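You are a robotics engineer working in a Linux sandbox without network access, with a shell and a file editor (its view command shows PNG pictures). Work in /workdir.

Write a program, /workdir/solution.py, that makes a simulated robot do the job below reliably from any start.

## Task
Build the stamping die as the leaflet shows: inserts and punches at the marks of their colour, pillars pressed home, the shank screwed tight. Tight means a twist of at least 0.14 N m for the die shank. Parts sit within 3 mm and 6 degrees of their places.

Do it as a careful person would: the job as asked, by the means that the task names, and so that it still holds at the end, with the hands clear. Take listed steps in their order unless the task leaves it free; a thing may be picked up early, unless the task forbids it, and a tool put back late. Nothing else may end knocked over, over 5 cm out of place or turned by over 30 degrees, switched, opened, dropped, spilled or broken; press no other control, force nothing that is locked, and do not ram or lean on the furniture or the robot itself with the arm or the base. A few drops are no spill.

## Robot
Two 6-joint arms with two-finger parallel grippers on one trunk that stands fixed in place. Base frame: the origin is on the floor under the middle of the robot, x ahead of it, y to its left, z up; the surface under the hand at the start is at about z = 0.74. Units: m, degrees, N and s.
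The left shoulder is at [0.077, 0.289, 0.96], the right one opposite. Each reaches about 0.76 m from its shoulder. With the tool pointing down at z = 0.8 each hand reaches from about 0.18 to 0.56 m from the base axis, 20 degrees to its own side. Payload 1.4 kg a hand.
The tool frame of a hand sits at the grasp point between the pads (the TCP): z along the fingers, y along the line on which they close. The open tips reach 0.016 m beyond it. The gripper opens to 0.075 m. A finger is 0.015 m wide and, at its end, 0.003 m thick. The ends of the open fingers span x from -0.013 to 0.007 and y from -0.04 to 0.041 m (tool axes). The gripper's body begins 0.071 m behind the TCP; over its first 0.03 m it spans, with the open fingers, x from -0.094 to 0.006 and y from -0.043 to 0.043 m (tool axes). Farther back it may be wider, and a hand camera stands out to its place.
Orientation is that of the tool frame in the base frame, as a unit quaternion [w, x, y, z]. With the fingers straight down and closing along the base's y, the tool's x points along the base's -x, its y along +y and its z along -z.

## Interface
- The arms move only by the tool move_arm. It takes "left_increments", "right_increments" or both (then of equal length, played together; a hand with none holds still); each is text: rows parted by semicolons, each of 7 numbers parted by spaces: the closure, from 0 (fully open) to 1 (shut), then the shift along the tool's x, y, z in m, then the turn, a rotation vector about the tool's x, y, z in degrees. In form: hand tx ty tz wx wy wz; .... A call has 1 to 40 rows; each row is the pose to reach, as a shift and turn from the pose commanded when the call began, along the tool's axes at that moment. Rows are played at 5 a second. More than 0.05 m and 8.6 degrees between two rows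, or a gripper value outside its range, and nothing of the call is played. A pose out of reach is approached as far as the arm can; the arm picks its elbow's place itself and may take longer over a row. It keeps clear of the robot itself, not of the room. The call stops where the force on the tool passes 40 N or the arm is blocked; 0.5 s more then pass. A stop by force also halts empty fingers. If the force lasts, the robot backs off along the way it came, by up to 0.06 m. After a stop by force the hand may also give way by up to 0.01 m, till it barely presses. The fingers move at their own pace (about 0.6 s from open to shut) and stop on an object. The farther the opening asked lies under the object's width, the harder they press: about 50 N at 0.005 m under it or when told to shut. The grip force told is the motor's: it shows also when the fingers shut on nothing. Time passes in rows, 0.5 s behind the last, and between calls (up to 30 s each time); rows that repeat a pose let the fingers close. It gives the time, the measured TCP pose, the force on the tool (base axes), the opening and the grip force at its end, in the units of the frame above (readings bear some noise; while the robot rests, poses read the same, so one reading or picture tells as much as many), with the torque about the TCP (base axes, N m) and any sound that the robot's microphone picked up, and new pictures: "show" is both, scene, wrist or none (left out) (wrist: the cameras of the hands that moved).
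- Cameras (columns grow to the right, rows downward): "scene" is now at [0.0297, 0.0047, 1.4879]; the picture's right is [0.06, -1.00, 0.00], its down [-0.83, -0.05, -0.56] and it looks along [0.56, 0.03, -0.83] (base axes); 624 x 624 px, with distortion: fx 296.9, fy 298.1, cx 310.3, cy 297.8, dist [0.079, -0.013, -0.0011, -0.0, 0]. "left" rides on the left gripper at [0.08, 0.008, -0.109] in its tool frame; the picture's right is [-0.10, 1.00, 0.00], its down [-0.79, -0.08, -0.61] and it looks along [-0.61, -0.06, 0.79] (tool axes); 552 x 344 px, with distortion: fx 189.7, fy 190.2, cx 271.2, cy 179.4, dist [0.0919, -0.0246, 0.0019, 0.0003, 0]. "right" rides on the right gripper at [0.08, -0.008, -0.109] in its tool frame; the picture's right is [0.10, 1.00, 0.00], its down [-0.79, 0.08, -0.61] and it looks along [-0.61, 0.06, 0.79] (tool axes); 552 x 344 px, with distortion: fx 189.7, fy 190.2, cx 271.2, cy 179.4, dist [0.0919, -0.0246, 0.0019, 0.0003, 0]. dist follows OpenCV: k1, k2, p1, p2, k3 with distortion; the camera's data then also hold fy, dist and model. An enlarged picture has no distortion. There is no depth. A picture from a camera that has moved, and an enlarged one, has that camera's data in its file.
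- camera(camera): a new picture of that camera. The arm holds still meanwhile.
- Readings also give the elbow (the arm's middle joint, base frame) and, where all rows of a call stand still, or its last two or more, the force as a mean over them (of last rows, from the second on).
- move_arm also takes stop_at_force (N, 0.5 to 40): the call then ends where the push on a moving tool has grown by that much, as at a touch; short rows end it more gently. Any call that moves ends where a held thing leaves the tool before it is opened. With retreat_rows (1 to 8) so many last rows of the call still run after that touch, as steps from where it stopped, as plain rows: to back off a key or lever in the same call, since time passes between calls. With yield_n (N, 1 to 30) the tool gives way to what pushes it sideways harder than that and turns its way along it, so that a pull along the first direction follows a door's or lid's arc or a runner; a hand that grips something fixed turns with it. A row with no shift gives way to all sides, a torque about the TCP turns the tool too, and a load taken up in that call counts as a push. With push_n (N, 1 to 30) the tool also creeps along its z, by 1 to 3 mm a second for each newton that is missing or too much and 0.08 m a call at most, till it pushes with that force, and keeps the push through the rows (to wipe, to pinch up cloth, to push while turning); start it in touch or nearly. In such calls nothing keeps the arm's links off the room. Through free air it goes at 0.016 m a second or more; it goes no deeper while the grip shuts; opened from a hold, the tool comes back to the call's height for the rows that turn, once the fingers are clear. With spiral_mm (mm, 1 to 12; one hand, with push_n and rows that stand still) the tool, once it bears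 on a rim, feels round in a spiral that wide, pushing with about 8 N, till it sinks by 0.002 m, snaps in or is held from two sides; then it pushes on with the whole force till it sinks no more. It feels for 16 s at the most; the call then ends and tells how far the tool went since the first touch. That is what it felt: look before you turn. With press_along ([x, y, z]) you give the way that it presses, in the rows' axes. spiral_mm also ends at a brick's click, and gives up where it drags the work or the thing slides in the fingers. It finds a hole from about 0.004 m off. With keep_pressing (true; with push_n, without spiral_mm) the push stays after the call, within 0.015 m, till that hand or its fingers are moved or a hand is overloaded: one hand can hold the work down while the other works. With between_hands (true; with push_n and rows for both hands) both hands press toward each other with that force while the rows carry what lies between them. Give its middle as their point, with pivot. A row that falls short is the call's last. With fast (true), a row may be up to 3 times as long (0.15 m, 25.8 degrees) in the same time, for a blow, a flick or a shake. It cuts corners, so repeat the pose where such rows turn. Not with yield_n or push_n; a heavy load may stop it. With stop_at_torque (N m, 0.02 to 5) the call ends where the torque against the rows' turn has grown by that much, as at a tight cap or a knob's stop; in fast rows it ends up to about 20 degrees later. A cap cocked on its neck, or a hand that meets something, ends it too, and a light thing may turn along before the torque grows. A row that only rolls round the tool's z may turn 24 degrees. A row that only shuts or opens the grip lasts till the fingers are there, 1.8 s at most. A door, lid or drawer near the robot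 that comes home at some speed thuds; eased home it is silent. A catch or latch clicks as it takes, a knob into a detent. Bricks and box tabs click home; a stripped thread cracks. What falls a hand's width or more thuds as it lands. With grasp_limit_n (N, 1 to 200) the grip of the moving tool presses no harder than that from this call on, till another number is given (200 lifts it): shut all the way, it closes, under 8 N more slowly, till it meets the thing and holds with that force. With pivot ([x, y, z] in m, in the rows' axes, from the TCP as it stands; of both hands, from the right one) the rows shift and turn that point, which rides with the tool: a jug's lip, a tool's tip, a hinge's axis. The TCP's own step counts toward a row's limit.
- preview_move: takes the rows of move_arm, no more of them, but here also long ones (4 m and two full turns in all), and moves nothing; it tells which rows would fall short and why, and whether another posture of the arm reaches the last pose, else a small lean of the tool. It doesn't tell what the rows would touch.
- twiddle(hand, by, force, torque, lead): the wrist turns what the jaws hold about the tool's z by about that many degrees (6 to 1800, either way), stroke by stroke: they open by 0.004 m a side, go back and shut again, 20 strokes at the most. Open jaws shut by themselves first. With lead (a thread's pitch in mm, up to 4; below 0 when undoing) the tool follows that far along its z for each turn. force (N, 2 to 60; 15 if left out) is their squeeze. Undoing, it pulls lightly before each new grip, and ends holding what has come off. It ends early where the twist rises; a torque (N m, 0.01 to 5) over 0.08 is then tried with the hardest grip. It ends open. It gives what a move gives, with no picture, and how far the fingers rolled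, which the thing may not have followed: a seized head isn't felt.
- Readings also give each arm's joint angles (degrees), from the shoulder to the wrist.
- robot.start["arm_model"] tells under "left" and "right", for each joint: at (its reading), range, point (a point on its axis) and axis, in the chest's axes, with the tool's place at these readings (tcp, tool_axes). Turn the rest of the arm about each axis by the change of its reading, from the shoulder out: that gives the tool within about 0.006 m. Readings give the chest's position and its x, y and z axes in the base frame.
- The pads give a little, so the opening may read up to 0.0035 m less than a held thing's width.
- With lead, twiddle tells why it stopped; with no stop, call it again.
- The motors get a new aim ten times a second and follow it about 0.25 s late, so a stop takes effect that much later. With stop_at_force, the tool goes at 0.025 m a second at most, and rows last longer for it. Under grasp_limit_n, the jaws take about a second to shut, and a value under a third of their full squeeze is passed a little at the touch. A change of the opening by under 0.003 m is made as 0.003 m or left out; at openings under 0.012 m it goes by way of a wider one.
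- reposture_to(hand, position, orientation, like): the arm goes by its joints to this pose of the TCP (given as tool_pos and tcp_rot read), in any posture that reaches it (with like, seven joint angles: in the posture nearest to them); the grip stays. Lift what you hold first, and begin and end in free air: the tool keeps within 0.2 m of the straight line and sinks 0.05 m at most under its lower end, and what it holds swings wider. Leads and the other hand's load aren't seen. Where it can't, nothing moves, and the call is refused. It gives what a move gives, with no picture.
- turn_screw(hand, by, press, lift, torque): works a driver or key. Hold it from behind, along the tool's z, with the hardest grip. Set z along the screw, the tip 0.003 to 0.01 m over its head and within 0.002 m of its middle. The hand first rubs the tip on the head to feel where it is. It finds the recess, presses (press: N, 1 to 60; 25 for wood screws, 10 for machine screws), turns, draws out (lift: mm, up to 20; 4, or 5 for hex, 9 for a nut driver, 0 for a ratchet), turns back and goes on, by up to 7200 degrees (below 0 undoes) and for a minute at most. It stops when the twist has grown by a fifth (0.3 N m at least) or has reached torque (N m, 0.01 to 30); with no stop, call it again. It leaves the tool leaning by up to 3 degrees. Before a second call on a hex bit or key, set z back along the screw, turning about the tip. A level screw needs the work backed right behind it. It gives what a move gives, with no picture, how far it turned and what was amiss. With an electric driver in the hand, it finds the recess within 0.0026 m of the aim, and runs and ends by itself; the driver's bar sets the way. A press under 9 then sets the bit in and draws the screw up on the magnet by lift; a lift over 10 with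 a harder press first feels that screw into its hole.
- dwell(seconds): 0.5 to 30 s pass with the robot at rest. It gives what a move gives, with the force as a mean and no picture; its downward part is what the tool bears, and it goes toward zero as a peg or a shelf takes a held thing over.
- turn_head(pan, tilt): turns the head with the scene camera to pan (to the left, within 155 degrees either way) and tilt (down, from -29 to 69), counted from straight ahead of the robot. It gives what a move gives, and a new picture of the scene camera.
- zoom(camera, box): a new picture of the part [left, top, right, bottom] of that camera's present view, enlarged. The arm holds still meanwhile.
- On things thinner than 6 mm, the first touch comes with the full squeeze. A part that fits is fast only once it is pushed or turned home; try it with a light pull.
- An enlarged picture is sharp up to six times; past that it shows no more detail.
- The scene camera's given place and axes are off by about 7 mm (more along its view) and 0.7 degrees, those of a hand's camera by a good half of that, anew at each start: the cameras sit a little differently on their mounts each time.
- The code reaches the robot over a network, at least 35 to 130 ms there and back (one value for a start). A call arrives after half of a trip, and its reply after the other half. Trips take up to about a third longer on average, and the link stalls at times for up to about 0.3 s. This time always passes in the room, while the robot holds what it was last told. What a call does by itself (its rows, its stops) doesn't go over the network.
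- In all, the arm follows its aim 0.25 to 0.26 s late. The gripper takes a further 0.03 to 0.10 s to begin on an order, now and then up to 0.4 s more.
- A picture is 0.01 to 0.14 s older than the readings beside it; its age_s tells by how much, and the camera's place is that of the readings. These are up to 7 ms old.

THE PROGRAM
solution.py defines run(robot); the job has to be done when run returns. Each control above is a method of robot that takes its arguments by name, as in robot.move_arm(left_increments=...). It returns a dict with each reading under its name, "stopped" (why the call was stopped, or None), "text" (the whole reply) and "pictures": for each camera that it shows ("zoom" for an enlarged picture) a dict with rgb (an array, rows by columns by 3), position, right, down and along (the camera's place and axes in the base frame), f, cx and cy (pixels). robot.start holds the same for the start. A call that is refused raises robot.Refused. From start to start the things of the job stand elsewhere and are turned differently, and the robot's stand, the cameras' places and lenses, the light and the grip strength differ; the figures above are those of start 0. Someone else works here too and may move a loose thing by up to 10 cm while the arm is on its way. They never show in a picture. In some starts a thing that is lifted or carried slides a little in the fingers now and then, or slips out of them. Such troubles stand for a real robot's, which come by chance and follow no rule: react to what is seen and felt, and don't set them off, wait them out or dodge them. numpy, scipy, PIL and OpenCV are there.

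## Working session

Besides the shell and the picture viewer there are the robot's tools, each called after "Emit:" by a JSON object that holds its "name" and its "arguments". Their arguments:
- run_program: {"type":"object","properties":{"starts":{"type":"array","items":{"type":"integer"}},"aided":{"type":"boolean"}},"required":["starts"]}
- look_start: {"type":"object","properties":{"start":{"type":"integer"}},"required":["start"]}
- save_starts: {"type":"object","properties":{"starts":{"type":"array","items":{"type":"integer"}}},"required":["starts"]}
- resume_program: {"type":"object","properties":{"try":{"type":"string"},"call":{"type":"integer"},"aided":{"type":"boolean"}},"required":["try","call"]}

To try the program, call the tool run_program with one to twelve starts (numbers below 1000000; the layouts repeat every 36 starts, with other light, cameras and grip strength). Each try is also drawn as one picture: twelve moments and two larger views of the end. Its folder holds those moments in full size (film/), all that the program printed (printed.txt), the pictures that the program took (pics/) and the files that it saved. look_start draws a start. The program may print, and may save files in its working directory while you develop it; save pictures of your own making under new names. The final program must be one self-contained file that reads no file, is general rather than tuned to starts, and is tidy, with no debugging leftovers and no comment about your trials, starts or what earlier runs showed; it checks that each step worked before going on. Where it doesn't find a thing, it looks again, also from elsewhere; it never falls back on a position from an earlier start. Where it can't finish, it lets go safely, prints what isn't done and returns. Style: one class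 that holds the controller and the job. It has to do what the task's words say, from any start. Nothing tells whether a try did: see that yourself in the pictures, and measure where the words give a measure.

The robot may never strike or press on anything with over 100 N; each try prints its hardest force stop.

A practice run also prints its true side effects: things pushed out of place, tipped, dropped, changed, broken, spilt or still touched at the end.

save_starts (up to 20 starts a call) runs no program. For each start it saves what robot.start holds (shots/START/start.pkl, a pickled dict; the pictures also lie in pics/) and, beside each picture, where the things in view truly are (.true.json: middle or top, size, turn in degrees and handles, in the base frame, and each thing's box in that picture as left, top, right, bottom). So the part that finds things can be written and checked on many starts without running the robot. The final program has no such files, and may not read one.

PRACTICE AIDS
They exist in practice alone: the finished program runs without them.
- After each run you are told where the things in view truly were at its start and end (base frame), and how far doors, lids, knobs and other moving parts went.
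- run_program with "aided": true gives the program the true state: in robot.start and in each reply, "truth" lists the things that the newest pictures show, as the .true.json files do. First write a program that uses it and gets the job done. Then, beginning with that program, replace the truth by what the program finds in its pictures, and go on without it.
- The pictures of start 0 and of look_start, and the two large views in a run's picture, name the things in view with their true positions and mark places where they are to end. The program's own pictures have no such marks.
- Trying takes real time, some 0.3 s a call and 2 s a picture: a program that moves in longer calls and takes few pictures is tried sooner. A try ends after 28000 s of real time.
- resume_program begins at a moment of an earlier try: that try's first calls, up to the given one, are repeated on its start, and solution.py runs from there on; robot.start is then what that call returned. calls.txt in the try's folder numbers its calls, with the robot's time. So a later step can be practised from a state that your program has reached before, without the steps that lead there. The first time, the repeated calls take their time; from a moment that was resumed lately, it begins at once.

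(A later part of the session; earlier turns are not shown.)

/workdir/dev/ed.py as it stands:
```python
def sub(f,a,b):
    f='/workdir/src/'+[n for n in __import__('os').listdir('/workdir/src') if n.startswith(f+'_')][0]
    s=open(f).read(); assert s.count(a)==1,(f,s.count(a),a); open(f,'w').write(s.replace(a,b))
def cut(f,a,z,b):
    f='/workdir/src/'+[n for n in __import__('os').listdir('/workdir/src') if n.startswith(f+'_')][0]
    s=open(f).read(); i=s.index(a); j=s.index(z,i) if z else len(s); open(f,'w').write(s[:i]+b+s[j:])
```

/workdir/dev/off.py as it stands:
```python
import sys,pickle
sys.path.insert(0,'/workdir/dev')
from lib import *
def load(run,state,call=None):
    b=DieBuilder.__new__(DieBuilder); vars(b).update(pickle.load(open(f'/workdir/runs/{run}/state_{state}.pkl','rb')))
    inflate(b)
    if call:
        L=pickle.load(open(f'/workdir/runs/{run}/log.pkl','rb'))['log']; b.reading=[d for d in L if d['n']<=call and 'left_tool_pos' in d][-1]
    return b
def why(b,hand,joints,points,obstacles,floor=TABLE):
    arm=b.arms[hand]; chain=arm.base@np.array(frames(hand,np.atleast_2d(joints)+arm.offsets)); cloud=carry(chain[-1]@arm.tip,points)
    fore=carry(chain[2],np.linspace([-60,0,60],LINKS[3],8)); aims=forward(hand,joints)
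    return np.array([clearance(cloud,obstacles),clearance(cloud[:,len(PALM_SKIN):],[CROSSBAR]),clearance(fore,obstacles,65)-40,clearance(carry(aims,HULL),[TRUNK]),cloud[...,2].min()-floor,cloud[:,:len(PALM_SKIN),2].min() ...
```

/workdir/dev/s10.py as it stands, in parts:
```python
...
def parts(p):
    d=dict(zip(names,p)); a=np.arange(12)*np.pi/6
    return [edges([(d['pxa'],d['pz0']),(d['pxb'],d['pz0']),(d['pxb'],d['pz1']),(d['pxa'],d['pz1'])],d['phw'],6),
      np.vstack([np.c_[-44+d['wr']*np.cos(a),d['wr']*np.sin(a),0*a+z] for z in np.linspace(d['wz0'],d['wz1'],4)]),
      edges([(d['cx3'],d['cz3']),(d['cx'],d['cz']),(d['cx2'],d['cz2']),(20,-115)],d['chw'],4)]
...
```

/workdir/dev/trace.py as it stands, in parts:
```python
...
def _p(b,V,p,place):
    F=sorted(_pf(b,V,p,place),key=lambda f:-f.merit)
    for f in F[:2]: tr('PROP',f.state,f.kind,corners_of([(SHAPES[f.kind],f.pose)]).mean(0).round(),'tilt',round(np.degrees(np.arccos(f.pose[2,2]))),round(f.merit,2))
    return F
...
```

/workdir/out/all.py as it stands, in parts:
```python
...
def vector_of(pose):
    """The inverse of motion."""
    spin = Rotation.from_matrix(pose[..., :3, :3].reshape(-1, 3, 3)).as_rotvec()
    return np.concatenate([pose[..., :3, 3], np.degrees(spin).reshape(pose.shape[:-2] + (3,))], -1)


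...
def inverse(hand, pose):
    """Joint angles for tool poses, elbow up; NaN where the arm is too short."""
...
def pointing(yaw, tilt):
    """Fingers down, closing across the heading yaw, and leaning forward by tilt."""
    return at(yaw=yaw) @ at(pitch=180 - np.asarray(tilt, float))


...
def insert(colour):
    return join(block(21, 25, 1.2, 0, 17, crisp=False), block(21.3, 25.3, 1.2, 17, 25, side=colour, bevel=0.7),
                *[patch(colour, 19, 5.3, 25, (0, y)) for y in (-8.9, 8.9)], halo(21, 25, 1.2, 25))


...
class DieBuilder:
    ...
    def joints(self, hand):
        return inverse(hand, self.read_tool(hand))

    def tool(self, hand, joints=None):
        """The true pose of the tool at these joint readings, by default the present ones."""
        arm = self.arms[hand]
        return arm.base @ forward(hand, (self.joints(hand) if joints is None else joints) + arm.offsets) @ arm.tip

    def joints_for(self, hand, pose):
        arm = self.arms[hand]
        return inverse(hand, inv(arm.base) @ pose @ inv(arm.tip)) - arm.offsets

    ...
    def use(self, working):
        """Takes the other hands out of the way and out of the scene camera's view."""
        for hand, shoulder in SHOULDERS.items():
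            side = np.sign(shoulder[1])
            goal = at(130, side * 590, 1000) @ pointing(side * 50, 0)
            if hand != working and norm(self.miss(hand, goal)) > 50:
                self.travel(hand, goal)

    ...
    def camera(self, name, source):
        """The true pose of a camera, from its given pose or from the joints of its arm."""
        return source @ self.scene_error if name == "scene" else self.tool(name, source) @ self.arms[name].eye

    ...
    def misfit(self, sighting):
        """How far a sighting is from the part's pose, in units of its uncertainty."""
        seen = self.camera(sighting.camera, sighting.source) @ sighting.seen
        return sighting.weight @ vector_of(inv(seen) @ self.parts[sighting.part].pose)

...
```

Emit:
{"name": "run_program", "arguments": {"starts": [18,19,20,21,22,23,24,25]}}

```text
start 18: the program ran to its end; ended at 1365 s after 761 calls; force stops 0; side effects: none; picture: runs/056_start18/film.png
truly, at the start (base frame, m): die shoe middle [0.472, 0.161, 0.752], turned -37.0 degrees; strip guide middle [0.557, 0.375, 0.754], turned 110.0 degrees; die spring middle [0.262, 0.054, 0.756], turned 73.0 degrees; bronze bush middle [0.51, -0.343, 0.751], turned 17.0 degrees; strip guide middle [0.281, 0.259, 0.754], turned -42.0 degrees; die spring middle [0.558, -0.117, 0.756], turned -77.0 degrees; bronze bush middle [0.266, 0.174, 0.751], turned 164.0 degrees; pilot insert middle [0.374, -0.144, 0.752], turned -8.0 degrees; pilot punch middle [0.49, -0.182, 0.778], turned -90.0 degrees; slot insert middle [0.313, 0.034, 0.752], turned 168.0 degrees; slot punch middle [0.49, -0.099, 0.779], turned -90.0 degrees; form insert middle [0.328, -0.166, 0.752], turned 48.0 degrees; form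 punch middle [0.49, -0.224, 0.778], turned -90.0 degrees; parting insert middle [0.337, -0.011, 0.752], turned -172.0 degrees; parting punch middle [0.49, -0.14, 0.778], turned -90.0 degrees; stripper plate middle [0.393, 0.597, 0.745], turned 164.0 degrees
truly, at the end (base frame, m): die shoe middle [0.317, 0.048, 0.752], turned -37.0 degrees; strip guide middle [0.331, 0.065, 0.762], turned -37.0 degrees; die spring middle [0.265, 0.087, 0.802], turned 73.0 degrees; bronze bush middle [0.37, 0.008, 0.829], turned 53.0 degrees; strip guide middle [0.303, 0.031, 0.762], turned -37.0 degrees; die spring middle [0.37, 0.009, 0.802], turned -42.0 degrees; bronze bush middle [0.264, 0.087, 0.829], turned 113.0 degrees; pilot insert middle [0.286, 0.071, 0.76], turned 144.0 degrees; pilot punch middle [0.286, 0.071, 0.81], turned 143.0 degrees; slot insert middle [0.306, 0.055, 0.76], turned 143.0 degrees; slot punch middle [0.307, 0.056, 0.81], turned 143.0 degrees; form insert middle [0.327, 0.04, 0.76], turned 143.0 degrees; form punch middle [0.328, 0.04, 0.81], turned 143.0 degrees; parting insert middle [0.348, 0.025, 0.76], turned 143.0 degrees; parting punch middle [0.349, 0.024, 0.81], turned 143.0 degrees; stripper plate middle [0.317, 0.048, 0.781], turned 143.0 degrees
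The die is built.
[761 t1365 f437] real 974 cpu 72

start 19: the program ran to its end; ended at 104 s after 41 calls; force stops 0; side effects: none; picture: runs/056_start19/film.png
truly, at the start (base frame, m): die shoe middle [0.58, 0.199, 0.752], turned 95.0 degrees; strip guide middle [0.674, 0.542, 0.754], turned 24.0 degrees; die spring middle [0.397, 0.091, 0.756], turned 162.0 degrees; bronze bush middle [0.333, 0.189, 0.751], turned -2.0 degrees; strip guide middle [0.479, 0.452, 0.754], turned 34.0 degrees; die spring middle [0.352, 0.282, 0.756], turned 163.0 degrees; bronze bush middle [0.324, -0.023, 0.751], turned 15.0 degrees; pilot insert middle [0.384, -0.06, 0.752], turned 126.0 degrees; pilot punch middle [0.54, -0.182, 0.778], turned -90.0 degrees; slot insert middle [0.455, -0.05, 0.752], turned 51.0 degrees; slot punch middle [0.54, -0.099, 0.779], turned -90.0 degrees; form insert middle [0.436, -0.11, 0.752], turned 14.0 degrees; form punch middle [0.54, -0.224, 0.778], turned -90.0 degrees; parting insert middle [0.307, -0.141, 0.752], turned -63.0 degrees; parting punch middle [0.54, -0.14, 0.778], turned -90.0 degrees; stripper plate middle [0.275, 0.45, 0.745], turned -87.0 degrees
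truly, at the end (base frame, m): die shoe middle [0.58, 0.199, 0.752], turned 95.0 degrees; strip guide middle [0.674, 0.542, 0.754], turned 24.0 degrees; die spring middle [0.397, 0.091, 0.756], turned 162.0 degrees; bronze bush middle [0.333, 0.189, 0.751], turned -2.0 degrees; strip guide middle [0.479, 0.452, 0.754], turned 34.0 degrees; die spring middle [0.352, 0.282, 0.756], turned 163.0 degrees; bronze bush middle [0.324, -0.023, 0.751], turned 15.0 degrees; pilot insert middle [0.384, -0.06, 0.752], turned 126.0 degrees; pilot punch middle [0.54, -0.182, 0.778], turned -90.0 degrees; slot insert middle [0.455, -0.05, 0.752], turned 51.0 degrees; slot punch middle [0.54, -0.099, 0.779], turned -90.0 degrees; form insert middle [0.436, -0.11, 0.752], turned 14.0 degrees; form punch middle [0.54, -0.224, 0.778], turned -90.0 degrees; parting insert middle [0.307, -0.141, 0.752], turned -63.0 degrees; parting punch middle [0.54, -0.14, 0.778], turned -90.0 degrees; stripper plate middle [0.275, 0.45, 0.745], turned -87.0 degrees
Not done: finding the parts, placing the shoe, red insert, yellow insert, blue insert, grey insert, guide, guide, pillar, pillar, stripper, spring, spring, bush, bush, holder, red punch, yellow punch, blue punch, grey punch, top plate, shank, tightening the shank
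[41 t104 f119] real 110 cpu 28

start 20: the program ran to its end; ended at 1340 s after 769 calls; force stops 0; side effects: none; picture: runs/056_start20/film.png
truly, at the start (base frame, m): die shoe middle [0.416, 0.225, 0.752], turned -91.0 degrees; strip guide middle [0.514, 0.15, 0.754], turned -69.0 degrees; die spring middle [0.295, -0.151, 0.756], turned 13.0 degrees; bronze bush middle [0.355, -0.102, 0.751], turned -167.0 degrees; strip guide middle [0.254, 0.202, 0.754], turned 161.0 degrees; die spring middle [0.329, 0.052, 0.756], turned 1.0 degrees; bronze bush middle [0.36, -0.155, 0.751], turned -23.0 degrees; pilot insert middle [0.555, -0.112, 0.752], turned 21.0 degrees; pilot punch middle [0.49, -0.182, 0.778], turned -90.0 degrees; slot insert middle [0.233, 0.05, 0.752], turned 112.0 degrees; slot punch middle [0.49, -0.099, 0.779], turned -90.0 degrees; form insert middle [0.371, -0.272, 0.752], turned -42.0 degrees; form punch middle [0.49, -0.224, 0.778], turned -90.0 degrees; parting insert middle [0.275, -0.058, 0.752], turned -97.0 degrees; parting punch middle [0.49, -0.14, 0.778], turned -90.0 degrees; stripper plate middle [0.268, 0.416, 0.745], turned -106.0 degrees
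truly, at the end (base frame, m): die shoe middle [0.367, 0.003, 0.752], turned -91.0 degrees; strip guide middle [0.345, 0.004, 0.762], turned -92.0 degrees; die spring middle [0.365, -0.062, 0.802], turned 10.0 degrees; bronze bush middle [0.365, -0.062, 0.829], turned -142.0 degrees; strip guide middle [0.389, 0.003, 0.762], turned 89.0 degrees; die spring middle [0.369, 0.07, 0.802], turned 26.0 degrees; bronze bush middle [0.368, 0.07, 0.829], turned -5.0 degrees; pilot insert middle [0.367, 0.042, 0.76], turned 89.0 degrees; pilot punch middle [0.367, 0.042, 0.81], turned -92.0 degrees; slot insert middle [0.367, 0.017, 0.76], turned 89.0 degrees; slot punch middle [0.367, 0.016, 0.81], turned -92.0 degrees; form insert middle [0.366, -0.01, 0.76], turned 89.0 degrees; form punch middle [0.366, -0.01, 0.81], turned -91.0 degrees; parting insert middle [0.366, -0.035, 0.76], turned -91.0 degrees; parting punch middle [0.365, -0.036, 0.81], turned -91.0 degrees; stripper plate middle [0.367, 0.003, 0.781], turned 88.0 degrees
The die is built.
[769 t1340 f545] real 982 cpu 104

start 21: the program ran to its end; ended at 1341 s after 775 calls; force stops 0; side effects: none; picture: runs/056_start21/film.png
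truly, at the start (base frame, m): die shoe middle [0.332, 0.074, 0.752], turned -61.0 degrees; strip guide middle [0.514, 0.241, 0.754], turned 78.0 degrees; die spring middle [0.333, -0.281, 0.756], turned 161.0 degrees; bronze bush middle [0.501, -0.053, 0.751], turned -161.0 degrees; strip guide middle [0.652, 0.479, 0.754], turned -66.0 degrees; die spring middle [0.514, 0.009, 0.756], turned 28.0 degrees; bronze bush middle [0.575, -0.106, 0.751], turned -11.0 degrees; pilot insert middle [0.398, -0.258, 0.752], turned -107.0 degrees; pilot punch middle [0.49, -0.282, 0.778], turned -90.0 degrees; slot insert middle [0.297, -0.164, 0.752], turned -88.0 degrees; slot punch middle [0.49, -0.199, 0.779], turned -90.0 degrees; form insert middle [0.398, -0.202, 0.752], turned 72.0 degrees; form punch middle [0.49, -0.324, 0.778], turned -90.0 degrees; parting insert middle [0.389, -0.127, 0.752], turned 67.0 degrees; parting punch middle [0.49, -0.24, 0.778], turned -90.0 degrees; stripper plate middle [0.267, 0.378, 0.745], turned -100.0 degrees
truly, at the end (base frame, m): die shoe middle [0.298, 0.042, 0.752], turned -62.0 degrees; strip guide middle [0.279, 0.031, 0.762], turned -62.0 degrees; die spring middle [0.329, -0.016, 0.802], turned -165.0 degrees; strip guide middle [0.318, 0.053, 0.762], turned -62.0 degrees; die spring middle [0.267, 0.1, 0.802], turned 11.0 degrees; pilot insert middle [0.28, 0.077, 0.76], turned -62.0 degrees; pilot punch middle [0.28, 0.076, 0.81], turned -62.0 degrees; slot insert middle [0.292, 0.054, 0.76], turned -62.0 degrees; slot punch middle [0.293, 0.053, 0.81], turned -62.0 degrees; form insert middle [0.304, 0.031, 0.76], turned 118.0 degrees; form punch middle [0.305, 0.03, 0.81], turned 118.0 degrees; parting insert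 middle [0.316, 0.008, 0.76], turned 118.0 degrees; parting punch middle [0.317, 0.008, 0.81], turned -61.0 degrees; stripper plate middle [0.299, 0.042, 0.781], turned 118.0 degrees; punch plate middle [0.299, 0.042, 0.827], turned 118.0 degrees; top plate middle [0.298, 0.042, 0.851], turned -62.0 degrees
The die is built.
[775 t1340 f473] real 1004 cpu 83

start 22: the program ran to its end; ended at 1629 s after 819 calls; force stops 0; side effects: none; picture: runs/056_start22/film.png
truly, at the start (base frame, m): die shoe middle [0.515, 0.057, 0.752], turned -92.0 degrees; strip guide middle [0.239, 0.407, 0.754], turned 53.0 degrees; die spring middle [0.352, -0.035, 0.756], turned -39.0 degrees; bronze bush middle [0.553, -0.087, 0.751], turned -175.0 degrees; strip guide middle [0.605, 0.384, 0.754], turned 60.0 degrees; die spring middle [0.414, -0.433, 0.756], turned 86.0 degrees; bronze bush middle [0.361, -0.201, 0.751], turned -8.0 degrees; pilot insert middle [0.24, -0.139, 0.752], turned -128.0 degrees; pilot punch middle [0.49, -0.282, 0.778], turned -90.0 degrees; slot insert middle [0.238, 0.035, 0.752], turned 64.0 degrees; slot punch middle [0.49, -0.199, 0.779], turned -90.0 degrees; form insert middle [0.355, -0.325, 0.752], turned 28.0 degrees; form punch middle [0.49, -0.324, 0.778], turned -90.0 degrees; parting insert middle [0.226, -0.028, 0.752], turned -169.0 degrees; parting punch middle [0.49, -0.24, 0.778], turned -90.0 degrees; stripper plate middle [0.249, 0.167, 0.745], turned -83.0 degrees
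truly, at the end (base frame, m): die shoe middle [0.36, -0.009, 0.752], turned -92.0 degrees; strip guide middle [0.338, -0.009, 0.762], turned -92.0 degrees; die spring middle [0.363, 0.057, 0.802], turned -16.0 degrees; strip guide middle [0.382, -0.01, 0.762], turned -92.0 degrees; die spring middle [0.358, -0.076, 0.802], turned 110.0 degrees; bronze bush middle [0.362, 0.057, 0.829], turned 27.0 degrees; pilot insert middle [0.361, 0.029, 0.76], turned -92.0 degrees; pilot punch middle [0.361, 0.029, 0.81], turned -91.0 degrees; slot insert middle [0.36, 0.004, 0.76], turned 88.0 degrees; slot punch middle [0.36, 0.003, 0.81], turned -92.0 degrees; form insert middle [0.359, -0.023, 0.76], turned 88.0 degrees; form punch middle [0.359, -0.023, 0.81], turned 88.0 degrees; parting insert middle [0.359, -0.048, 0.76], turned -92.0 degrees; parting punch middle [0.358, -0.049, 0.81], turned -92.0 degrees; stripper plate middle [0.36, -0.009, 0.781], turned -92.0 degrees; punch plate middle [0.36, -0.009, 0.827], turned 88.0 degrees
<string>:82: RuntimeWarning: invalid value encountered in arccos
Traceback (most recent call last):
  File "<string>", line 44, in g
  File "/workdir/out/all.py", line 2094, in fit_part
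    self.retrieve(ORDER[count])
    ~~~~~~~~~~~~~^^^^^^^^^^^^^^
  File "/workdir/out/all.py", line 2136, in retrieve
    self.hunt(part)
    ~~~~~~~~~^^^^^^
  File "<string>", line 76, in _h
  File "/workdir/dev/harness.py", line 52, in g
    try: r=f(self,*a,**k)
           ~^^^^^^^^^^^^^
  File "/workdir/out/all.py", line 2122, in hunt
    fit = self.find_fallen(part)
  File "/workdir/out/all.py", line 1513, in find_fallen
    fits += self.fallen_fits(self.circle(self.nearest_hand(at(*place)), place), part, place)
            ~~~~~~~~~~~~~~~~^^^^^^^^^^^^^^^^^^^^^^^^^^^^^^^^^^^^^^^^^^^^^^^^^^^^^^^^^^^^^^^^
  File "<string>", line 82, in _p
ValueError: cannot convert float NaN to integer
The die is built.
[819 t1629 f1254] real 1121 cpu 166

start 23: the program ran to its end; ended at 1325 s after 779 calls; force stops 0; side effects: none; picture: runs/056_start23/film.png
truly, at the start (base frame, m): die shoe middle [0.41, 0.185, 0.752], turned -80.0 degrees; strip guide middle [0.567, 0.28, 0.754], turned -153.0 degrees; die spring middle [0.379, -0.201, 0.756], turned 80.0 degrees; bronze bush middle [0.361, -0.269, 0.751], turned 74.0 degrees; strip guide middle [0.729, 0.414, 0.754], turned -47.0 degrees; die spring middle [0.324, -0.052, 0.756], turned -144.0 degrees; bronze bush middle [0.716, -0.187, 0.751], turned 131.0 degrees; pilot insert middle [0.407, -0.148, 0.752], turned -62.0 degrees; pilot punch middle [0.54, -0.232, 0.778], turned -90.0 degrees; slot insert middle [0.481, -0.05, 0.752], turned -94.0 degrees; slot punch middle [0.54, -0.149, 0.779], turned -90.0 degrees; form insert middle [0.468, -0.239, 0.752], turned -162.0 degrees; form punch middle [0.54, -0.274, 0.778], turned -90.0 degrees; parting insert middle [0.425, -0.023, 0.752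], turned -49.0 degrees; parting punch middle [0.54, -0.19, 0.778], turned -90.0 degrees; stripper plate middle [0.303, 0.314, 0.745], turned -88.0 degrees
truly, at the end (base frame, m): die shoe middle [0.313, 0.038, 0.752], turned -80.0 degrees; strip guide middle [0.291, 0.034, 0.762], turned 100.0 degrees; die spring middle [0.323, -0.027, 0.802], turned 113.0 degrees; bronze bush middle [0.302, 0.103, 0.829], turned 122.0 degrees; die spring middle [0.302, 0.103, 0.802], turned -73.0 degrees; pilot insert middle [0.306, 0.077, 0.76], turned 100.0 degrees; pilot punch middle [0.306, 0.076, 0.81], turned -80.0 degrees; slot insert middle [0.31, 0.051, 0.76], turned -82.0 degrees; slot punch middle [0.311, 0.05, 0.81], turned -80.0 degrees; form insert middle [0.315, 0.025, 0.76], turned -80.0 degrees; form punch middle [0.316, 0.025, 0.81], turned -80.0 degrees; parting insert middle [0.319, 0.0, 0.76], turned -80.0 degrees; parting punch middle [0.32, -0.001, 0.81], turned -80.0 degrees; stripper plate middle [0.313, 0.038, 0.781], turned 100.0 degrees; punch plate middle [0.313, 0.037, 0.827], turned 99.0 degrees; top plate middle [0.313, 0.038, 0.851], turned 99.0 degrees
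The die is built.
[779 t1325 f470] real 1003 cpu 84

start 24: the program ran to its end; ended at 1625 s after 857 calls; force stops 0; side effects: none; picture: runs/056_start24/film.png
truly, at the start (base frame, m): die shoe middle [0.353, 0.21, 0.752], turned 90.0 degrees; strip guide middle [0.578, 0.261, 0.754], turned -138.0 degrees; die spring middle [0.308, 0.041, 0.756], turned 17.0 degrees; bronze bush middle [0.559, -0.042, 0.751], turned -103.0 degrees; strip guide middle [0.576, 0.37, 0.754], turned 83.0 degrees; die spring middle [0.55, 0.179, 0.756], turned -142.0 degrees; bronze bush middle [0.239, 0.254, 0.751], turned -24.0 degrees; pilot insert middle [0.334, -0.056, 0.752], turned 18.0 degrees; pilot punch middle [0.49, -0.132, 0.778], turned -90.0 degrees; slot insert middle [0.552, 0.109, 0.752], turned 103.0 degrees; slot punch middle [0.49, -0.049, 0.779], turned -90.0 degrees; form insert middle [0.338, -0.105, 0.752], turned -4.0 degrees; form punch middle [0.49, -0.174, 0.778], turned -90.0 degrees; parting insert middle [0.318, -0.004, 0.752], turned -104.0 degrees; parting punch middle [0.49, -0.09, 0.778], turned -90.0 degrees; stripper plate middle [0.238, 0.484, 0.745], turned 84.0 degrees
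truly, at the end (base frame, m): die shoe middle [0.312, 0.04, 0.752], turned 90.0 degrees; strip guide middle [0.334, 0.04, 0.762], turned 90.0 degrees; die spring middle [0.312, -0.026, 0.802], turned 6.0 degrees; strip guide middle [0.29, 0.04, 0.762], turned 90.0 degrees; die spring middle [0.312, 0.106, 0.802], turned -168.0 degrees; bronze bush middle [0.312, -0.026, 0.829], turned -164.0 degrees; pilot insert middle [0.312, 0.001, 0.76], turned 91.0 degrees; pilot punch middle [0.311, 0.001, 0.81], turned -90.0 degrees; slot insert middle [0.312, 0.027, 0.76], turned 90.0 degrees; slot punch middle [0.311, 0.027, 0.81], turned -90.0 degrees; form insert middle [0.312, 0.054, 0.76], turned 90.0 degrees; form punch middle [0.311, 0.053, 0.81], turned -89.0 degrees; parting insert middle [0.312, 0.079, 0.76], turned -90.0 degrees; parting punch middle [0.311, 0.079, 0.81], turned -90.0 degrees; stripper plate middle [0.312, 0.04, 0.781], turned -90.0 degrees; punch plate middle [0.311, 0.04, 0.827], turned 90.0 degrees
The die is built.
[857 t1625 f502] real 1648 cpu 551

start 25: the program ran to its end; ended at 1388 s after 756 calls; force stops 0; side effects: none; picture: runs/056_start25/film.png
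truly, at the start (base frame, m): die shoe middle [0.323, 0.124, 0.752], turned 74.0 degrees; strip guide middle [0.554, 0.245, 0.754], turned -98.0 degrees; die spring middle [0.657, -0.183, 0.756], turned 98.0 degrees; bronze bush middle [0.314, -0.24, 0.751], turned 52.0 degrees; strip guide middle [0.568, 0.402, 0.754], turned 85.0 degrees; die spring middle [0.599, -0.026, 0.756], turned -145.0 degrees; bronze bush middle [0.337, -0.305, 0.751], turned 40.0 degrees; pilot insert middle [0.222, -0.143, 0.752], turned -118.0 degrees; pilot punch middle [0.49, -0.232, 0.778], turned -90.0 degrees; slot insert middle [0.423, 0.075, 0.752], turned 2.0 degrees; slot punch middle [0.49, -0.149, 0.779], turned -90.0 degrees; form insert middle [0.295, -0.166, 0.752], turned -4.0 degrees; form punch middle [0.49, -0.274, 0.778], turned -90.0 degrees; parting insert middle [0.268, -0.043, 0.752], turned -51.0 degrees; parting punch middle [0.49, -0.19, 0.778], turned -90.0 degrees; stripper plate middle [0.261, 0.43, 0.745], turned -81.0 degrees
truly, at the end (base frame, m): die shoe middle [0.3, 0.05, 0.752], turned 74.0 degrees; strip guide middle [0.322, 0.045, 0.762], turned -106.0 degrees; die spring middle [0.318, 0.115, 0.802], turned 139.0 degrees; bronze bush middle [0.282, -0.013, 0.829], turned 96.0 degrees; strip guide middle [0.279, 0.057, 0.762], turned 74.0 degrees; bronze bush middle [0.318, 0.114, 0.829], turned 102.0 degrees; pilot insert middle [0.29, 0.013, 0.76], turned -105.0 degrees; pilot punch middle [0.289, 0.013, 0.81], turned -106.0 degrees; slot insert middle [0.297, 0.038, 0.76], turned -106.0 degrees; slot punch middle [0.296, 0.038, 0.81], turned -106.0 degrees; form insert middle [0.304, 0.063, 0.76], turned 74.0 degrees; form punch middle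 [0.304, 0.063, 0.81], turned -105.0 degrees; parting insert middle [0.311, 0.088, 0.76], turned -105.0 degrees; parting punch middle [0.311, 0.088, 0.81], turned -106.0 degrees; stripper plate middle [0.3, 0.05, 0.781], turned 74.0 degrees; punch plate middle [0.3, 0.05, 0.827], turned -106.0 degrees
The die is built.
[756 t1388 f479] real 968 cpu 83
```

```bash
cd /workdir; sed -i 's/round(np.degrees(np.arccos(f.pose\[2,2\])))/round(slant(f.pose))/' dev/trace.py; dev/sm 056 170 22
```

```text
== 056_start18 The die is built. [761 t1365 f437] real 974 cpu 72 
== 056_start19 Not done: finding the parts, placing the shoe, red insert, yellow insert, blue insert, grey insert, guide, guide, pillar, pillar, stripper, spring, sp
[35] !! travel a pose is out of reach
[36] !! travel a pose is out of reach
[37] !! travel a pose is out of reach
[38] !! travel a pose is out of reach
[39] !! travel a pose is out of reach
[40] !! travel a pose is out of reach
[41] !! travel a pose is out of reach
[41] !! travel a pose is out of reach
[41] !! travel a pose is out of reach
[41] !! travel a pose is out of reach
[41] !! travel a pose is out of reach
[41] !! travel a pose is out of reach
[41] !! travel a pose is out of reach
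[41] !! travel a pose is out of reach
[41] !! travel a pose is out of reach
[41] !! travel a pose is out of reach
[41] !! travel a pose is out of reach
[41] !! travel a pose is out of reach
[41] !! travel a pose is out of reach
[41] !! travel a pose is out of reach
[41] !! travel a pose is out of reach
[41] !! travel a pose is out of reach
== 056_start20 The die is built. [769 t1340 f545] real 982 cpu 104 
[124] enter red insert right [ 3.3 -0. -0.8]
[551] TEXT move_arm stopped in row 8 (right hand): the held thing left the tool; the commanded pose is now the measured one
[559] review ['grey punch'] [] [-0.7 0.3 2.5 0.5 -0.3 -0.2] s0.73 18
[559] leads grey punch [[487.0, -143.0]]
[567] PROP propped grey punch [ 488. -145. 796.] tilt 3 1.28
[567] PROP propped grey punch on its side [ 470. -101. 766.] tilt 27 1.09
[567] hunt grey punch racked [ 485. -144. 745.] 96 true []
== 056_start21 The die is built. [775 t1340 f473] real 1004 cpu 83 
[159] !! find_closely the grey insert is not where it was
[254] plan_pickup guide twist_for [ 0. 0. 30.]
== 056_start22 The die is built. [819 t1629 f1254] real 1121 cpu 166 
[95] TEXT move_arm stopped in row 4 (right hand): the held thing left the tool; the commanded pose is now the measured one
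[123] !! find_closely the red insert is not where it was
[129] review ['red insert'] [('grey insert on its face', ([232., -27.]))] [ 0.1 -0.1 0.1 -0.4 0. -0.1] s0.84 43
[129] leads red insert [[240.0, -139.0]]
[143] review ['red insert'] [('grey insert on its face', ([232., -27.]))] [-0. -0. 0.1 -0.4 0. -0. ] s0.84 43
[143] leads red insert [[240.0, -139.0]]
[151] PROP loose red insert [ 240. -140. 757.] tilt 0 1.41
[151] PROP loose red insert [ 240. -141. 757.] tilt 0 1.4
[151] hunt red insert loose [ 240. -140. 740.] 147 true []
[175] !! grasp the fingers missed the yellow insert
[232] !! find_closely the grey insert is not where it was
[243] !! find_closely the grey insert is not where it was
[250] review ['grey insert'] [] [ 0. 0.1 -0.2 -0.2 0. 0. ] s0.75 42
[250] leads grey insert [[226.0, -27.0]]
[259] PROP loose grey insert [226. -27. 757.] tilt 0 1.59
[259] PROP loose grey insert [226. -27. 757.] tilt 0 1.59
[259] hunt grey insert loose [226. -27. 740.] 157 true []
[477] TEXT move_arm stopped in row 5 (right hand): the held thing left the tool; the commanded pose is now the measured one
Traceback (most recent call last):
  File "<string>", line 44, in g
  File "/workdir/out/all.py", line 2094, in fit_part
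    self.retrieve(ORDER[count])
    ~~~~~~~~~~~~~^^^^^^^^^^^^^^
  File "/workdir/out/all.py", line 2136, in retrieve
    self.hunt(part)
    ~~~~~~~~~^^^^^^
  File "<string>", line 76, in _h
  File "/workdir/dev/harness.py", line 52, in g
    try: r=f(self,*a,**k)
           ~^^^^^^^^^^^^^
  File "/workdir/out/all.py", line 2122, in hunt
== 056_start23 The die is built. [779 t1325 f470] real 1003 cpu 84 
[215] plan_pickup guide twist_for [ 0. 0. 15.]
[218] !! find_closely the guide is not where it was
[223] plan_pickup guide twist_for [ 0. 0. 50.]
[226] !! find_closely the guide is not where it was
[232] plan_pickup guide twist_for [ 0. 0. 30.]
== 056_start24 The die is built. [857 t1625 f502] real 1648 cpu 551 
[576] plan_pickup top plate twist_for None
[594] shove top plate [637. 603.]
[598] !! glide a straight move leaves the arm's reach
[607] !! glide a straight move leaves the arm's reach
[616] !! glide a straight move leaves the arm's reach
[625] !! glide a straight move leaves the arm's reach
[633] !! glide a straight move leaves the arm's reach
[642] !! find_closely the top plate is not where it was
[655] !! landing there is no place to set the top plate down
[656] !! landing there is no place to set the top plate down
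[657] !! landing there is no place to set the top plate down
[658] !! landing there is no place to set the top plate down
[659] !! landing there is no place to set the top plate down
== 056_start25 The die is built. [756 t1388 f479] real 968 cpu 83 
[145] !! find_closely the blue insert is not where it was
[583] TEXT move_arm stopped in row 12 (left hand): the held thing left the tool; the commanded pose is now the measured one
```

View /workdir/runs/056_start19/film.png

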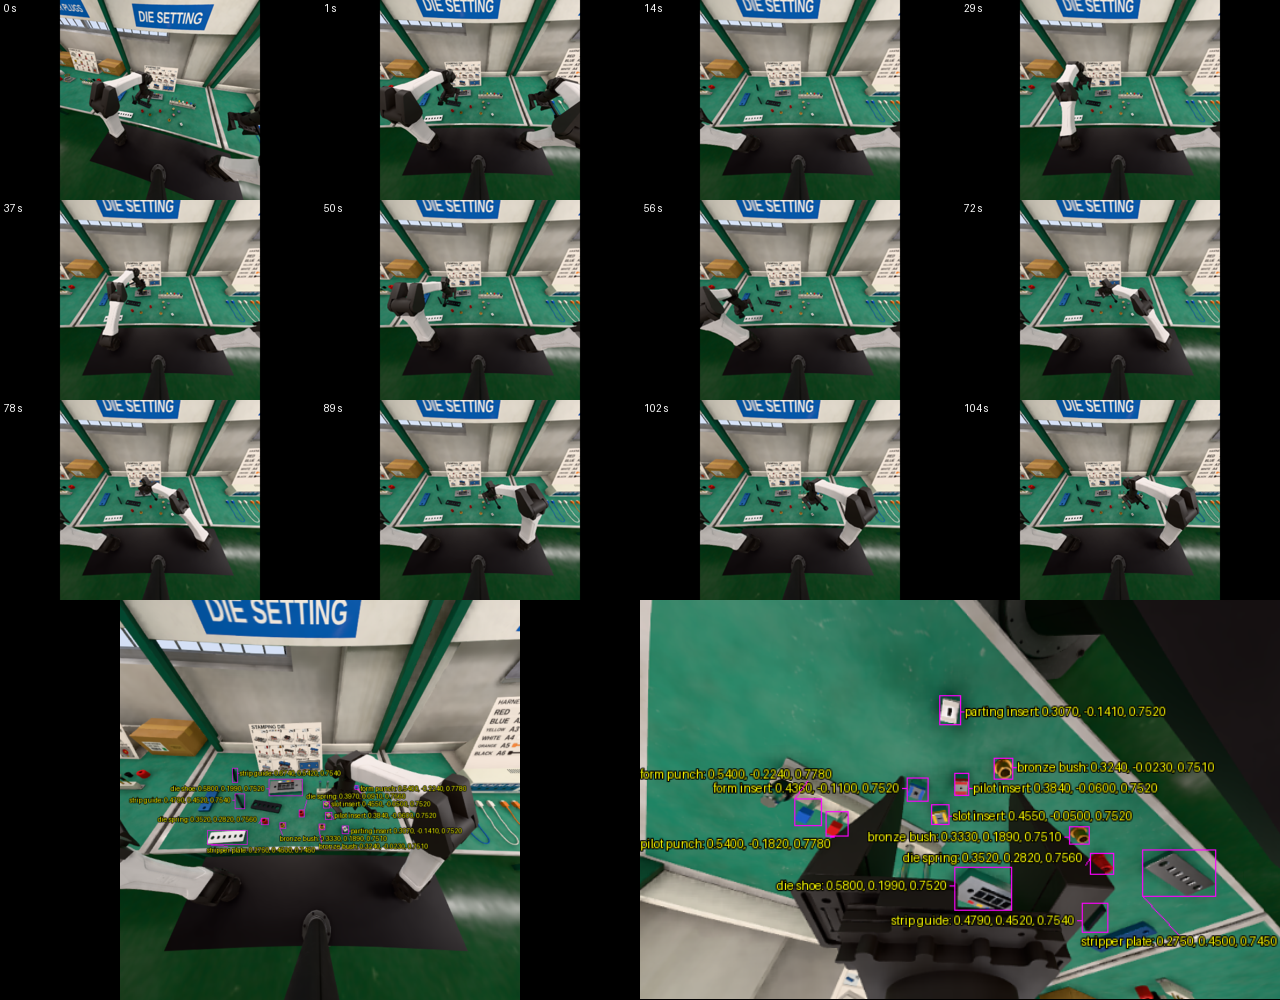

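```bash
cd /workdir; ALL=1 dev/tg 056_start19 0 36 150 | head -24; python3 - <<'E'
import sys; sys.path.insert(0,'/workdir/dev')
from off import *
b=load('056_start19',41)
for h,a in b.arms.items(): print(h,vector_of(at(*-SHOULDERS[h])@a.base@at(*SHOULDERS[h])),a.offsets,vector_of(a.tip),vector_of(inv(a.mount)@a.eye),b.joints(h))
print(vector_of(b.scene_error))
for s in b.sightings: print(s.camera,b.parts[s.part].name,norm(b.misfit(s)).round(1),vector_of(inv(b.camera(s.camera,s.source)@s.seen)@b.parts[s.part].pose))
for h in b.arms:
    side=np.sign(SHOULDERS[h][1]); g=at(130, side * 590, 1000) @ pointing(side * 50, 0); print(b.joints_for(h,g),inverse(h,g))
E
python3 dev/vf.py 056_start19 l 60 120 | grep -v scene | cut -c1-110
```

```text
[3 t10 f0] travel [ 0. 0.6 -1.6] 
[4 t14 f0] travel [-0.9 0.6 -1.1] 
[7 t14 f51] overlook [] ['pillar', 'pillar', 'red punch', 'yellow punch', 'blue punch', 'grey punch', 'shank']
[9 t32 f62] travel [ 0.6 -1.8 0.4] 
[12 t37 f68] travel [-0.3 0.8 0.6] 
[14 t43 f73] travel [-0.8 -0.9 -2.7] 
[17 t51 f78] travel [-0.7 1.7 1.6] 
[19 t56 f82] travel [-1.3 1.1 1.1] 
[21 t61 f86] travel [-0. -0.3 -0.6] 
[24 t73 f95] travel [-0.4 1.4 0.5] 
[27 t78 f101] travel [3.7 2.3 7.9] 
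[29 t81 f106] travel [ 0.3 -2.2 -3.1] 
[32 t90 f111] travel [-1. -2.2 -2. ] 
[34 t93 f115] travel [-1.1 -1. -0.4] 
[35 t93 f119] !! travel a pose is out of reach
[35 t93 f119] TROUBLE a pose is out of reach.
[36 t97 f119] glide [-0.7 0.7 -1.8] C 106.6
[36 t97 f119] !! travel a pose is out of reach
[36 t97 f119] TROUBLE a pose is out of reach.
left [ 4.67  1.66 -4.43  0.11 -2.1   0.01] [ 2.61  2.63 -1.19  5.39  0.94  1.22] [ 1.17  2.07  1.33 -0.28  0.09 -0.05] [ 0.39 -1.7  -0.11  0.43  0.03  0.26] [71.62 12.68 83.2  77.82 -2.71 20.75]
right [-6.65 -0.74 -1.32 -0.11 -1.45  0.  ] [ 1.96  1.95 -1.19 -3.92 -0.94  1.07] [ 0.78  0.83 -0.38  0.15 -0.55 -0.  ] [-2.1   2.01 -8.12  0.34  0.12  0.13] [32.45 21.68 86.95 77.29 -0.05 -2.28]
[ 2.47 -3.88 -3.77  0.12 -1.1  -2.16]
scene shoe 2.6 [-0.41 -3.04 -2.56 -0.16 -0.27  0.09]
scene holder 1.0 [ 1.44 -0.77 -1.51 -0.22 -0.28  0.15]
scene stripper 2.3 [ 2.59  0.1  -3.08  0.11 -0.41  0.26]
left shoe 1.5 [ 0.34 -0.03  1.02  0.26  0.02  0.09]
left shoe 2.0 [ 0.17 -0.29  0.71  0.21 -0.43 -0.06]
left shoe 4.7 [ 1.3   2.64 -1.23 -0.13  0.26 -0.03]
left holder 1.7 [-0.53 -0.15 -0.04 -0.45  0.   -0.01]
left stripper 3.5 [-0.72 -1.19 -0.83  0.45 -0.7  -0.04]
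scene blue insert 1.3 [ 3.44 -2.18 -6.7   0.42 -0.07  0.25]
scene grey insert 1.1 [-1.73 -1.46 -5.72 -0.   -0.37  0.59]
right shoe 3.7 [-0.95 -2.55 -1.05  0.   -0.11 -0.22]
right shoe 3.6 [ 1.68  0.01  1.58 -0.32 -0.19  0.19]
right shoe 4.9 [-1.21  3.87 -0.55 -0.01  0.11  0.1 ]
right blue insert 1.8 [-0.68  0.25  1.55 -0.24  0.35 -0.04]
right grey insert 1.7 [-0.1  -0.27 -1.61 -0.    0.31 -0.18]
[69.68 12.42 83.78 77.75 -2.62 21.11] [73.11 14.77 83.3  81.93  0.   23.11]
[-73.21  14.48  83.02  86.79   2.34 -22.29] [-73.11  14.77  83.3   81.93  -0.   -23.11]
62 call 10 left learn_eye ? 1 0.94 [-0.38  1.7   0.09 -0.43 -0.03 -0.26]
63 call 11 left match shoe 1 0.83 [-16.11 -23.06  15.91  -5.54   1.31   0.99]
64 call 11 left match shoe 1 0.83 [-1.23 15.15 15.69 -5.63  1.54 -1.78]
65 call 11 left match shoe 1 0.83 [-3.12 15.52 15.64 -5.68  1.54 -1.31]
66 call 11 left match shoe 1 0.84 [-1.94 16.02 15.36 -5.82  1.34 -0.89]
67 call 11 left match shoe 1 0.83 [-3.32 15.09 15.7  -5.65  1.52 -1.45]
68 call 13 left match shoe 1 0.79 [ 2.11  4.14  0.09 -0.25  0.07  0.16]
69 call 13 left match shoe 1 0.79 [ 0.11  0.14  0.11 -0.21  0.07  0.58]
70 call 13 left match shoe 1 0.79 [ 0.15 -0.11  0.11 -0.24  0.06  0.36]
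71 call 13 left match shoe 1 0.79 [ 0.29 -0.09  0.12 -0.24  0.06 -0.08]
72 call 13 left match shoe 1 0.79 [ 0.37 -0.35  0.12 -0.22  0.05  0.3 ]
73 call 15 left match shoe 1 0.85 [-0.9  -3.02  2.21  0.17 -0.17  0.06]
74 call 15 left match shoe 1 0.85 [-0.05  2.31  2.19  0.16 -0.19 -0.83]
75 call 15 left match shoe 1 0.85 [-1.24  1.82  2.19  0.16 -0.18 -1.13]
76 call 15 left match shoe 1 0.85 [-0.13  1.44  2.19  0.16 -0.18 -0.68]
77 call 15 left match shoe 1 0.85 [ 0.72  0.66  2.19  0.15 -0.18 -0.61]
78 call 18 left match holder 1 0.68 [ 2.62  5.05  3.02  0.52 -0.23  0.14]
79 call 18 left match holder 1 0.69 [ 0.19  2.27  3.03  0.53 -0.23  0.08]
80 call 18 left match holder 1 0.68 [ 1.37  1.5   3.02  0.52 -0.22 -0.18]
81 call 18 left match holder 1 0.69 [ 0.31  1.63  3.02  0.52 -0.21  1.02]
82 call 20 left match stripper 1 0.94 [ 4.76  8.18  2.56 -0.36  0.16  0.22]
83 call 20 left match stripper 1 0.94 [-1.84 -0.18  2.56 -0.32  0.18 -0.69]
84 call 20 left match stripper 1 0.94 [-1.16  1.25  2.56 -0.33  0.17  0.91]
85 call 20 left match stripper 1 0.94 [ 9.65  2.28  2.56 -0.35  0.18  0.74]
95 call 25 right learn_eye ? 1 0.9 [ 2.08 -1.96  8.14 -0.34 -0.12 -0.13]
96 call 26 right match shoe 1 0.53 [-16.66 -13.08  -3.97   2.6    3.2    0.52]
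97 call 26 right match shoe 1 0.48 [  5.29   9.9  -11.41   1.25   1.51  -5.88]
98 call 26 right match shoe 1 0.44 [  5.93  10.06 -12.08   0.71   1.49  -5.85]
99 call 26 right match shoe 1 0.46 [ 3.35 13.53 -9.98  0.82  1.57 -5.87]
100 call 26 right match shoe 1 0.5 [-8.11  1.11 -8.73  1.5   2.97  7.74]
101 call 28 right match shoe 1 0.63 [-0.65 -4.5  -2.18  0.5   0.25 -0.33]
102 call 28 right match shoe 1 0.63 [ 2.84 -3.65 -2.04  0.52  0.3  -1.01]
103 call 28 right match shoe 1 0.63 [ 3.45 -3.6  -2.07  0.52  0.29 -0.57]
104 call 28 right match shoe 1 0.63 [ 3.32 -3.46 -2.11  0.53  0.27 -0.74]
105 call 28 right match shoe 1 0.63 [ 3.23 -3.9  -2.07  0.52  0.28 -0.58]
106 call 30 right match shoe 1 0.62 [ 1.69 -5.    1.96  0.1   0.05 -0.34]
107 call 30 right match shoe 1 0.62 [-2.45  2.94  1.5   0.01 -0.09  0.02]
108 call 30 right match shoe 1 0.62 [-2.19  3.32  1.47  0.01 -0.1   0.15]
109 call 30 right match shoe 1 0.62 [-2.52  3.17  1.49  0.01 -0.09 -0.1 ]
110 call 30 right match shoe 1 0.62 [-1.58  3.39  1.48  0.   -0.09 -0.79]
111 call 33 right match blue insert 1 0.83 [ 3.05 -5.33 -2.25 -0.15 -0.28  0.43]
112 call 33 right match blue insert 1 0.83 [ 2.2  -0.08 -2.2  -0.3  -0.31 -0.66]
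113 call 33 right match blue insert 1 0.83 [-2.32  0.07 -2.07  0.25  0.29 -0.88]
114 call 33 right match blue insert 1 0.81 [ 1.47 -0.01 -1.79  0.14 -0.24 -8.36]
115 call 35 right match grey insert 1 0.67 [-0.67  0.36  4.66  0.11 -0.18  0.9 ]
116 call 35 right match grey insert 1 0.68 [-0.68  2.    4.68  0.09 -0.17  0.25]
117 call 35 right match grey insert 1 0.68 [-1.05  2.21  4.68  0.11 -0.19 -2.45]
118 call 35 right match grey insert 1 0.68 [-1.42 -2.55  4.82 -0.15  0.17 -6.03]
```

```bash
cd /workdir; cat > dev/e20.py <<'E'
from ed import *
sub('d','''            goal = at(130, side * 590, 1000) @ pointing(side * 50, 0)
''','''            goal = self.tool(hand, inverse(hand, at(130, side * 590, 1000) @ pointing(side * 50, 5)))
''')
E
cd dev; python3 e20.py; cd ..; ALL=1 dev/tg 056_start24 573 612 150 | grep -v "TROUBLE\|free_hands" | head -42; dev/tg 056_start24 634 700 150 | grep -v "!!" | head -24; ls runs/056_start24/*.pkl | tail -5
```

```text
[573 t1077 f412] travel [ 0.6 -0.9 0.1] 
[576 t1077 f414] review [] [] [ 1.9 -2.7 -3.5 -0.6 -0.3 0.3] s0.72 2
[576 t1077 f414] plan_pickup top plate twist_for None
[577 t1084 f414] travel [-0.1 0.1 0. ] 
[578 t1084 f419] find_closely top plate [664.7 594.4 744.1] [0.72, 0.38, 0.38, 0.72, 0.72]
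[580 t1087 f419] glide [ 0.5 -0.5 2.9] 36.6
[581 t1088 f419] glide [0.6 0.7 1.8] 35.5
[582 t1089 f419] glide [-0.1 -1. 0.1] 33.8
[583 t1090 f419] glide [1.4 0.7 3.3] C 25.0
[584 t1092 f419] glide [-0.4 -1.3 -3.7] 30.1
[585 t1093 f419] glide [-0.4 0.2 0.3] 34.0
[586 t1094 f419] glide [-0.4 0.8 2.7] C 24.4
[587 t1095 f419] lean [-2.61 1.48 -3. ] [587.6 606.4 763.4] [2.5, -1.1, 3.7]
[588 t1098 f419] glide [-0.7 5.9 4.9] C 26.6
[589 t1098 f419] lean [0. 0. 0.] [566.1 620.6 769.1] [0.5, 0.4, -0.9]
[590 t1101 f419] glide [-1.6 -0. -1.3] 57.8
[591 t1106 f419] travel [0.4 1.2 2.3] 
[594 t1106 f424] review [] [] [ 0.3 -1.5 -3.7 -0.6 -0.3 0.1] s0.73 5
[594 t1106 f424] shove top plate [637. 603.]
[596 t1114 f424] travel [ 1.1 -0.9 -0.3] 
[597 t1114 f429] find_closely top plate [647.1 605.9 743.8] [0.73, 0.42, 0.46, 0.44, 0.47]
[598 t1114 f429] !! glide a straight move leaves the arm's reach
[599 t1117 f429] glide [ 1.4 -0.7 3. ] C 90.2
[601 t1123 f429] travel [-0.4 -0.9 0.2] 
[604 t1123 f431] review [] [] [ 0.2 -1.4 -3.6 -0.6 -0.3 -0. ] s0.73 2
[606 t1131 f431] travel [ 0.1 -0.4 -0.1] 
[607 t1131 f436] find_closely top plate [648.3 605.6 744.3] [0.75, 0.41, 0.48, 0.46, 0.42]
[607 t1131 f436] !! glide a straight move leaves the arm's reach
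[608 t1134 f436] glide [1.1 1.3 5.8] C 93.2
[610 t1140 f436] travel [ 0.8 -0.5 -0.5] 
[639 t1190 f459] review [] [] [ 0.2 -1.4 -3.6 -0.7 -0.3 -0. ] s0.73 2
[642 t1198 f464] TROUBLE the top plate is not where it was.
[647 t1206 f465] review [] [] [ 0.2 -1.4 -3.6 -0.7 -0.3 0. ] s0.73 1
[650 t1213 f470] find_closely top plate [647.2 604.2 744. ] [0.76, 0.42, 0.42, 0.42, 0.36]
[654 t1220 f470] grasp top plate w 55.9
[655 t1221 f470] TROUBLE there is no place to set the top plate down.
[656 t1253 f470] TROUBLE there is no place to set the top plate down.
[657 t1262 f470] TROUBLE there is no place to set the top plate down.
[658 t1270 f470] TROUBLE there is no place to set the top plate down.
[683 t1311 f475] review [] [] [ 0.2 -1.4 -3.6 -0.6 -0.3 0. ] s0.73 5
[685 t1318 f480] find_closely top plate [642.9 599.1 743.7] [0.74, 0.45, 0.49, 0.48, 0.48]
[689 t1324 f480] grasp top plate w 55.9
[690 t1326 f480] landing top plate [404. 500. 740.] [ 31. 32. 144. -48. 0. -3.]
[698 t1349 f482] find_closely top plate [409.2 502.4 740.2] [0.77, 0.78]
runs/056_start24/state_570.pkl
runs/056_start24/state_717.pkl
runs/056_start24/state_745.pkl
runs/056_start24/state_854.pkl
runs/056_start24/state_857.pkl
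```

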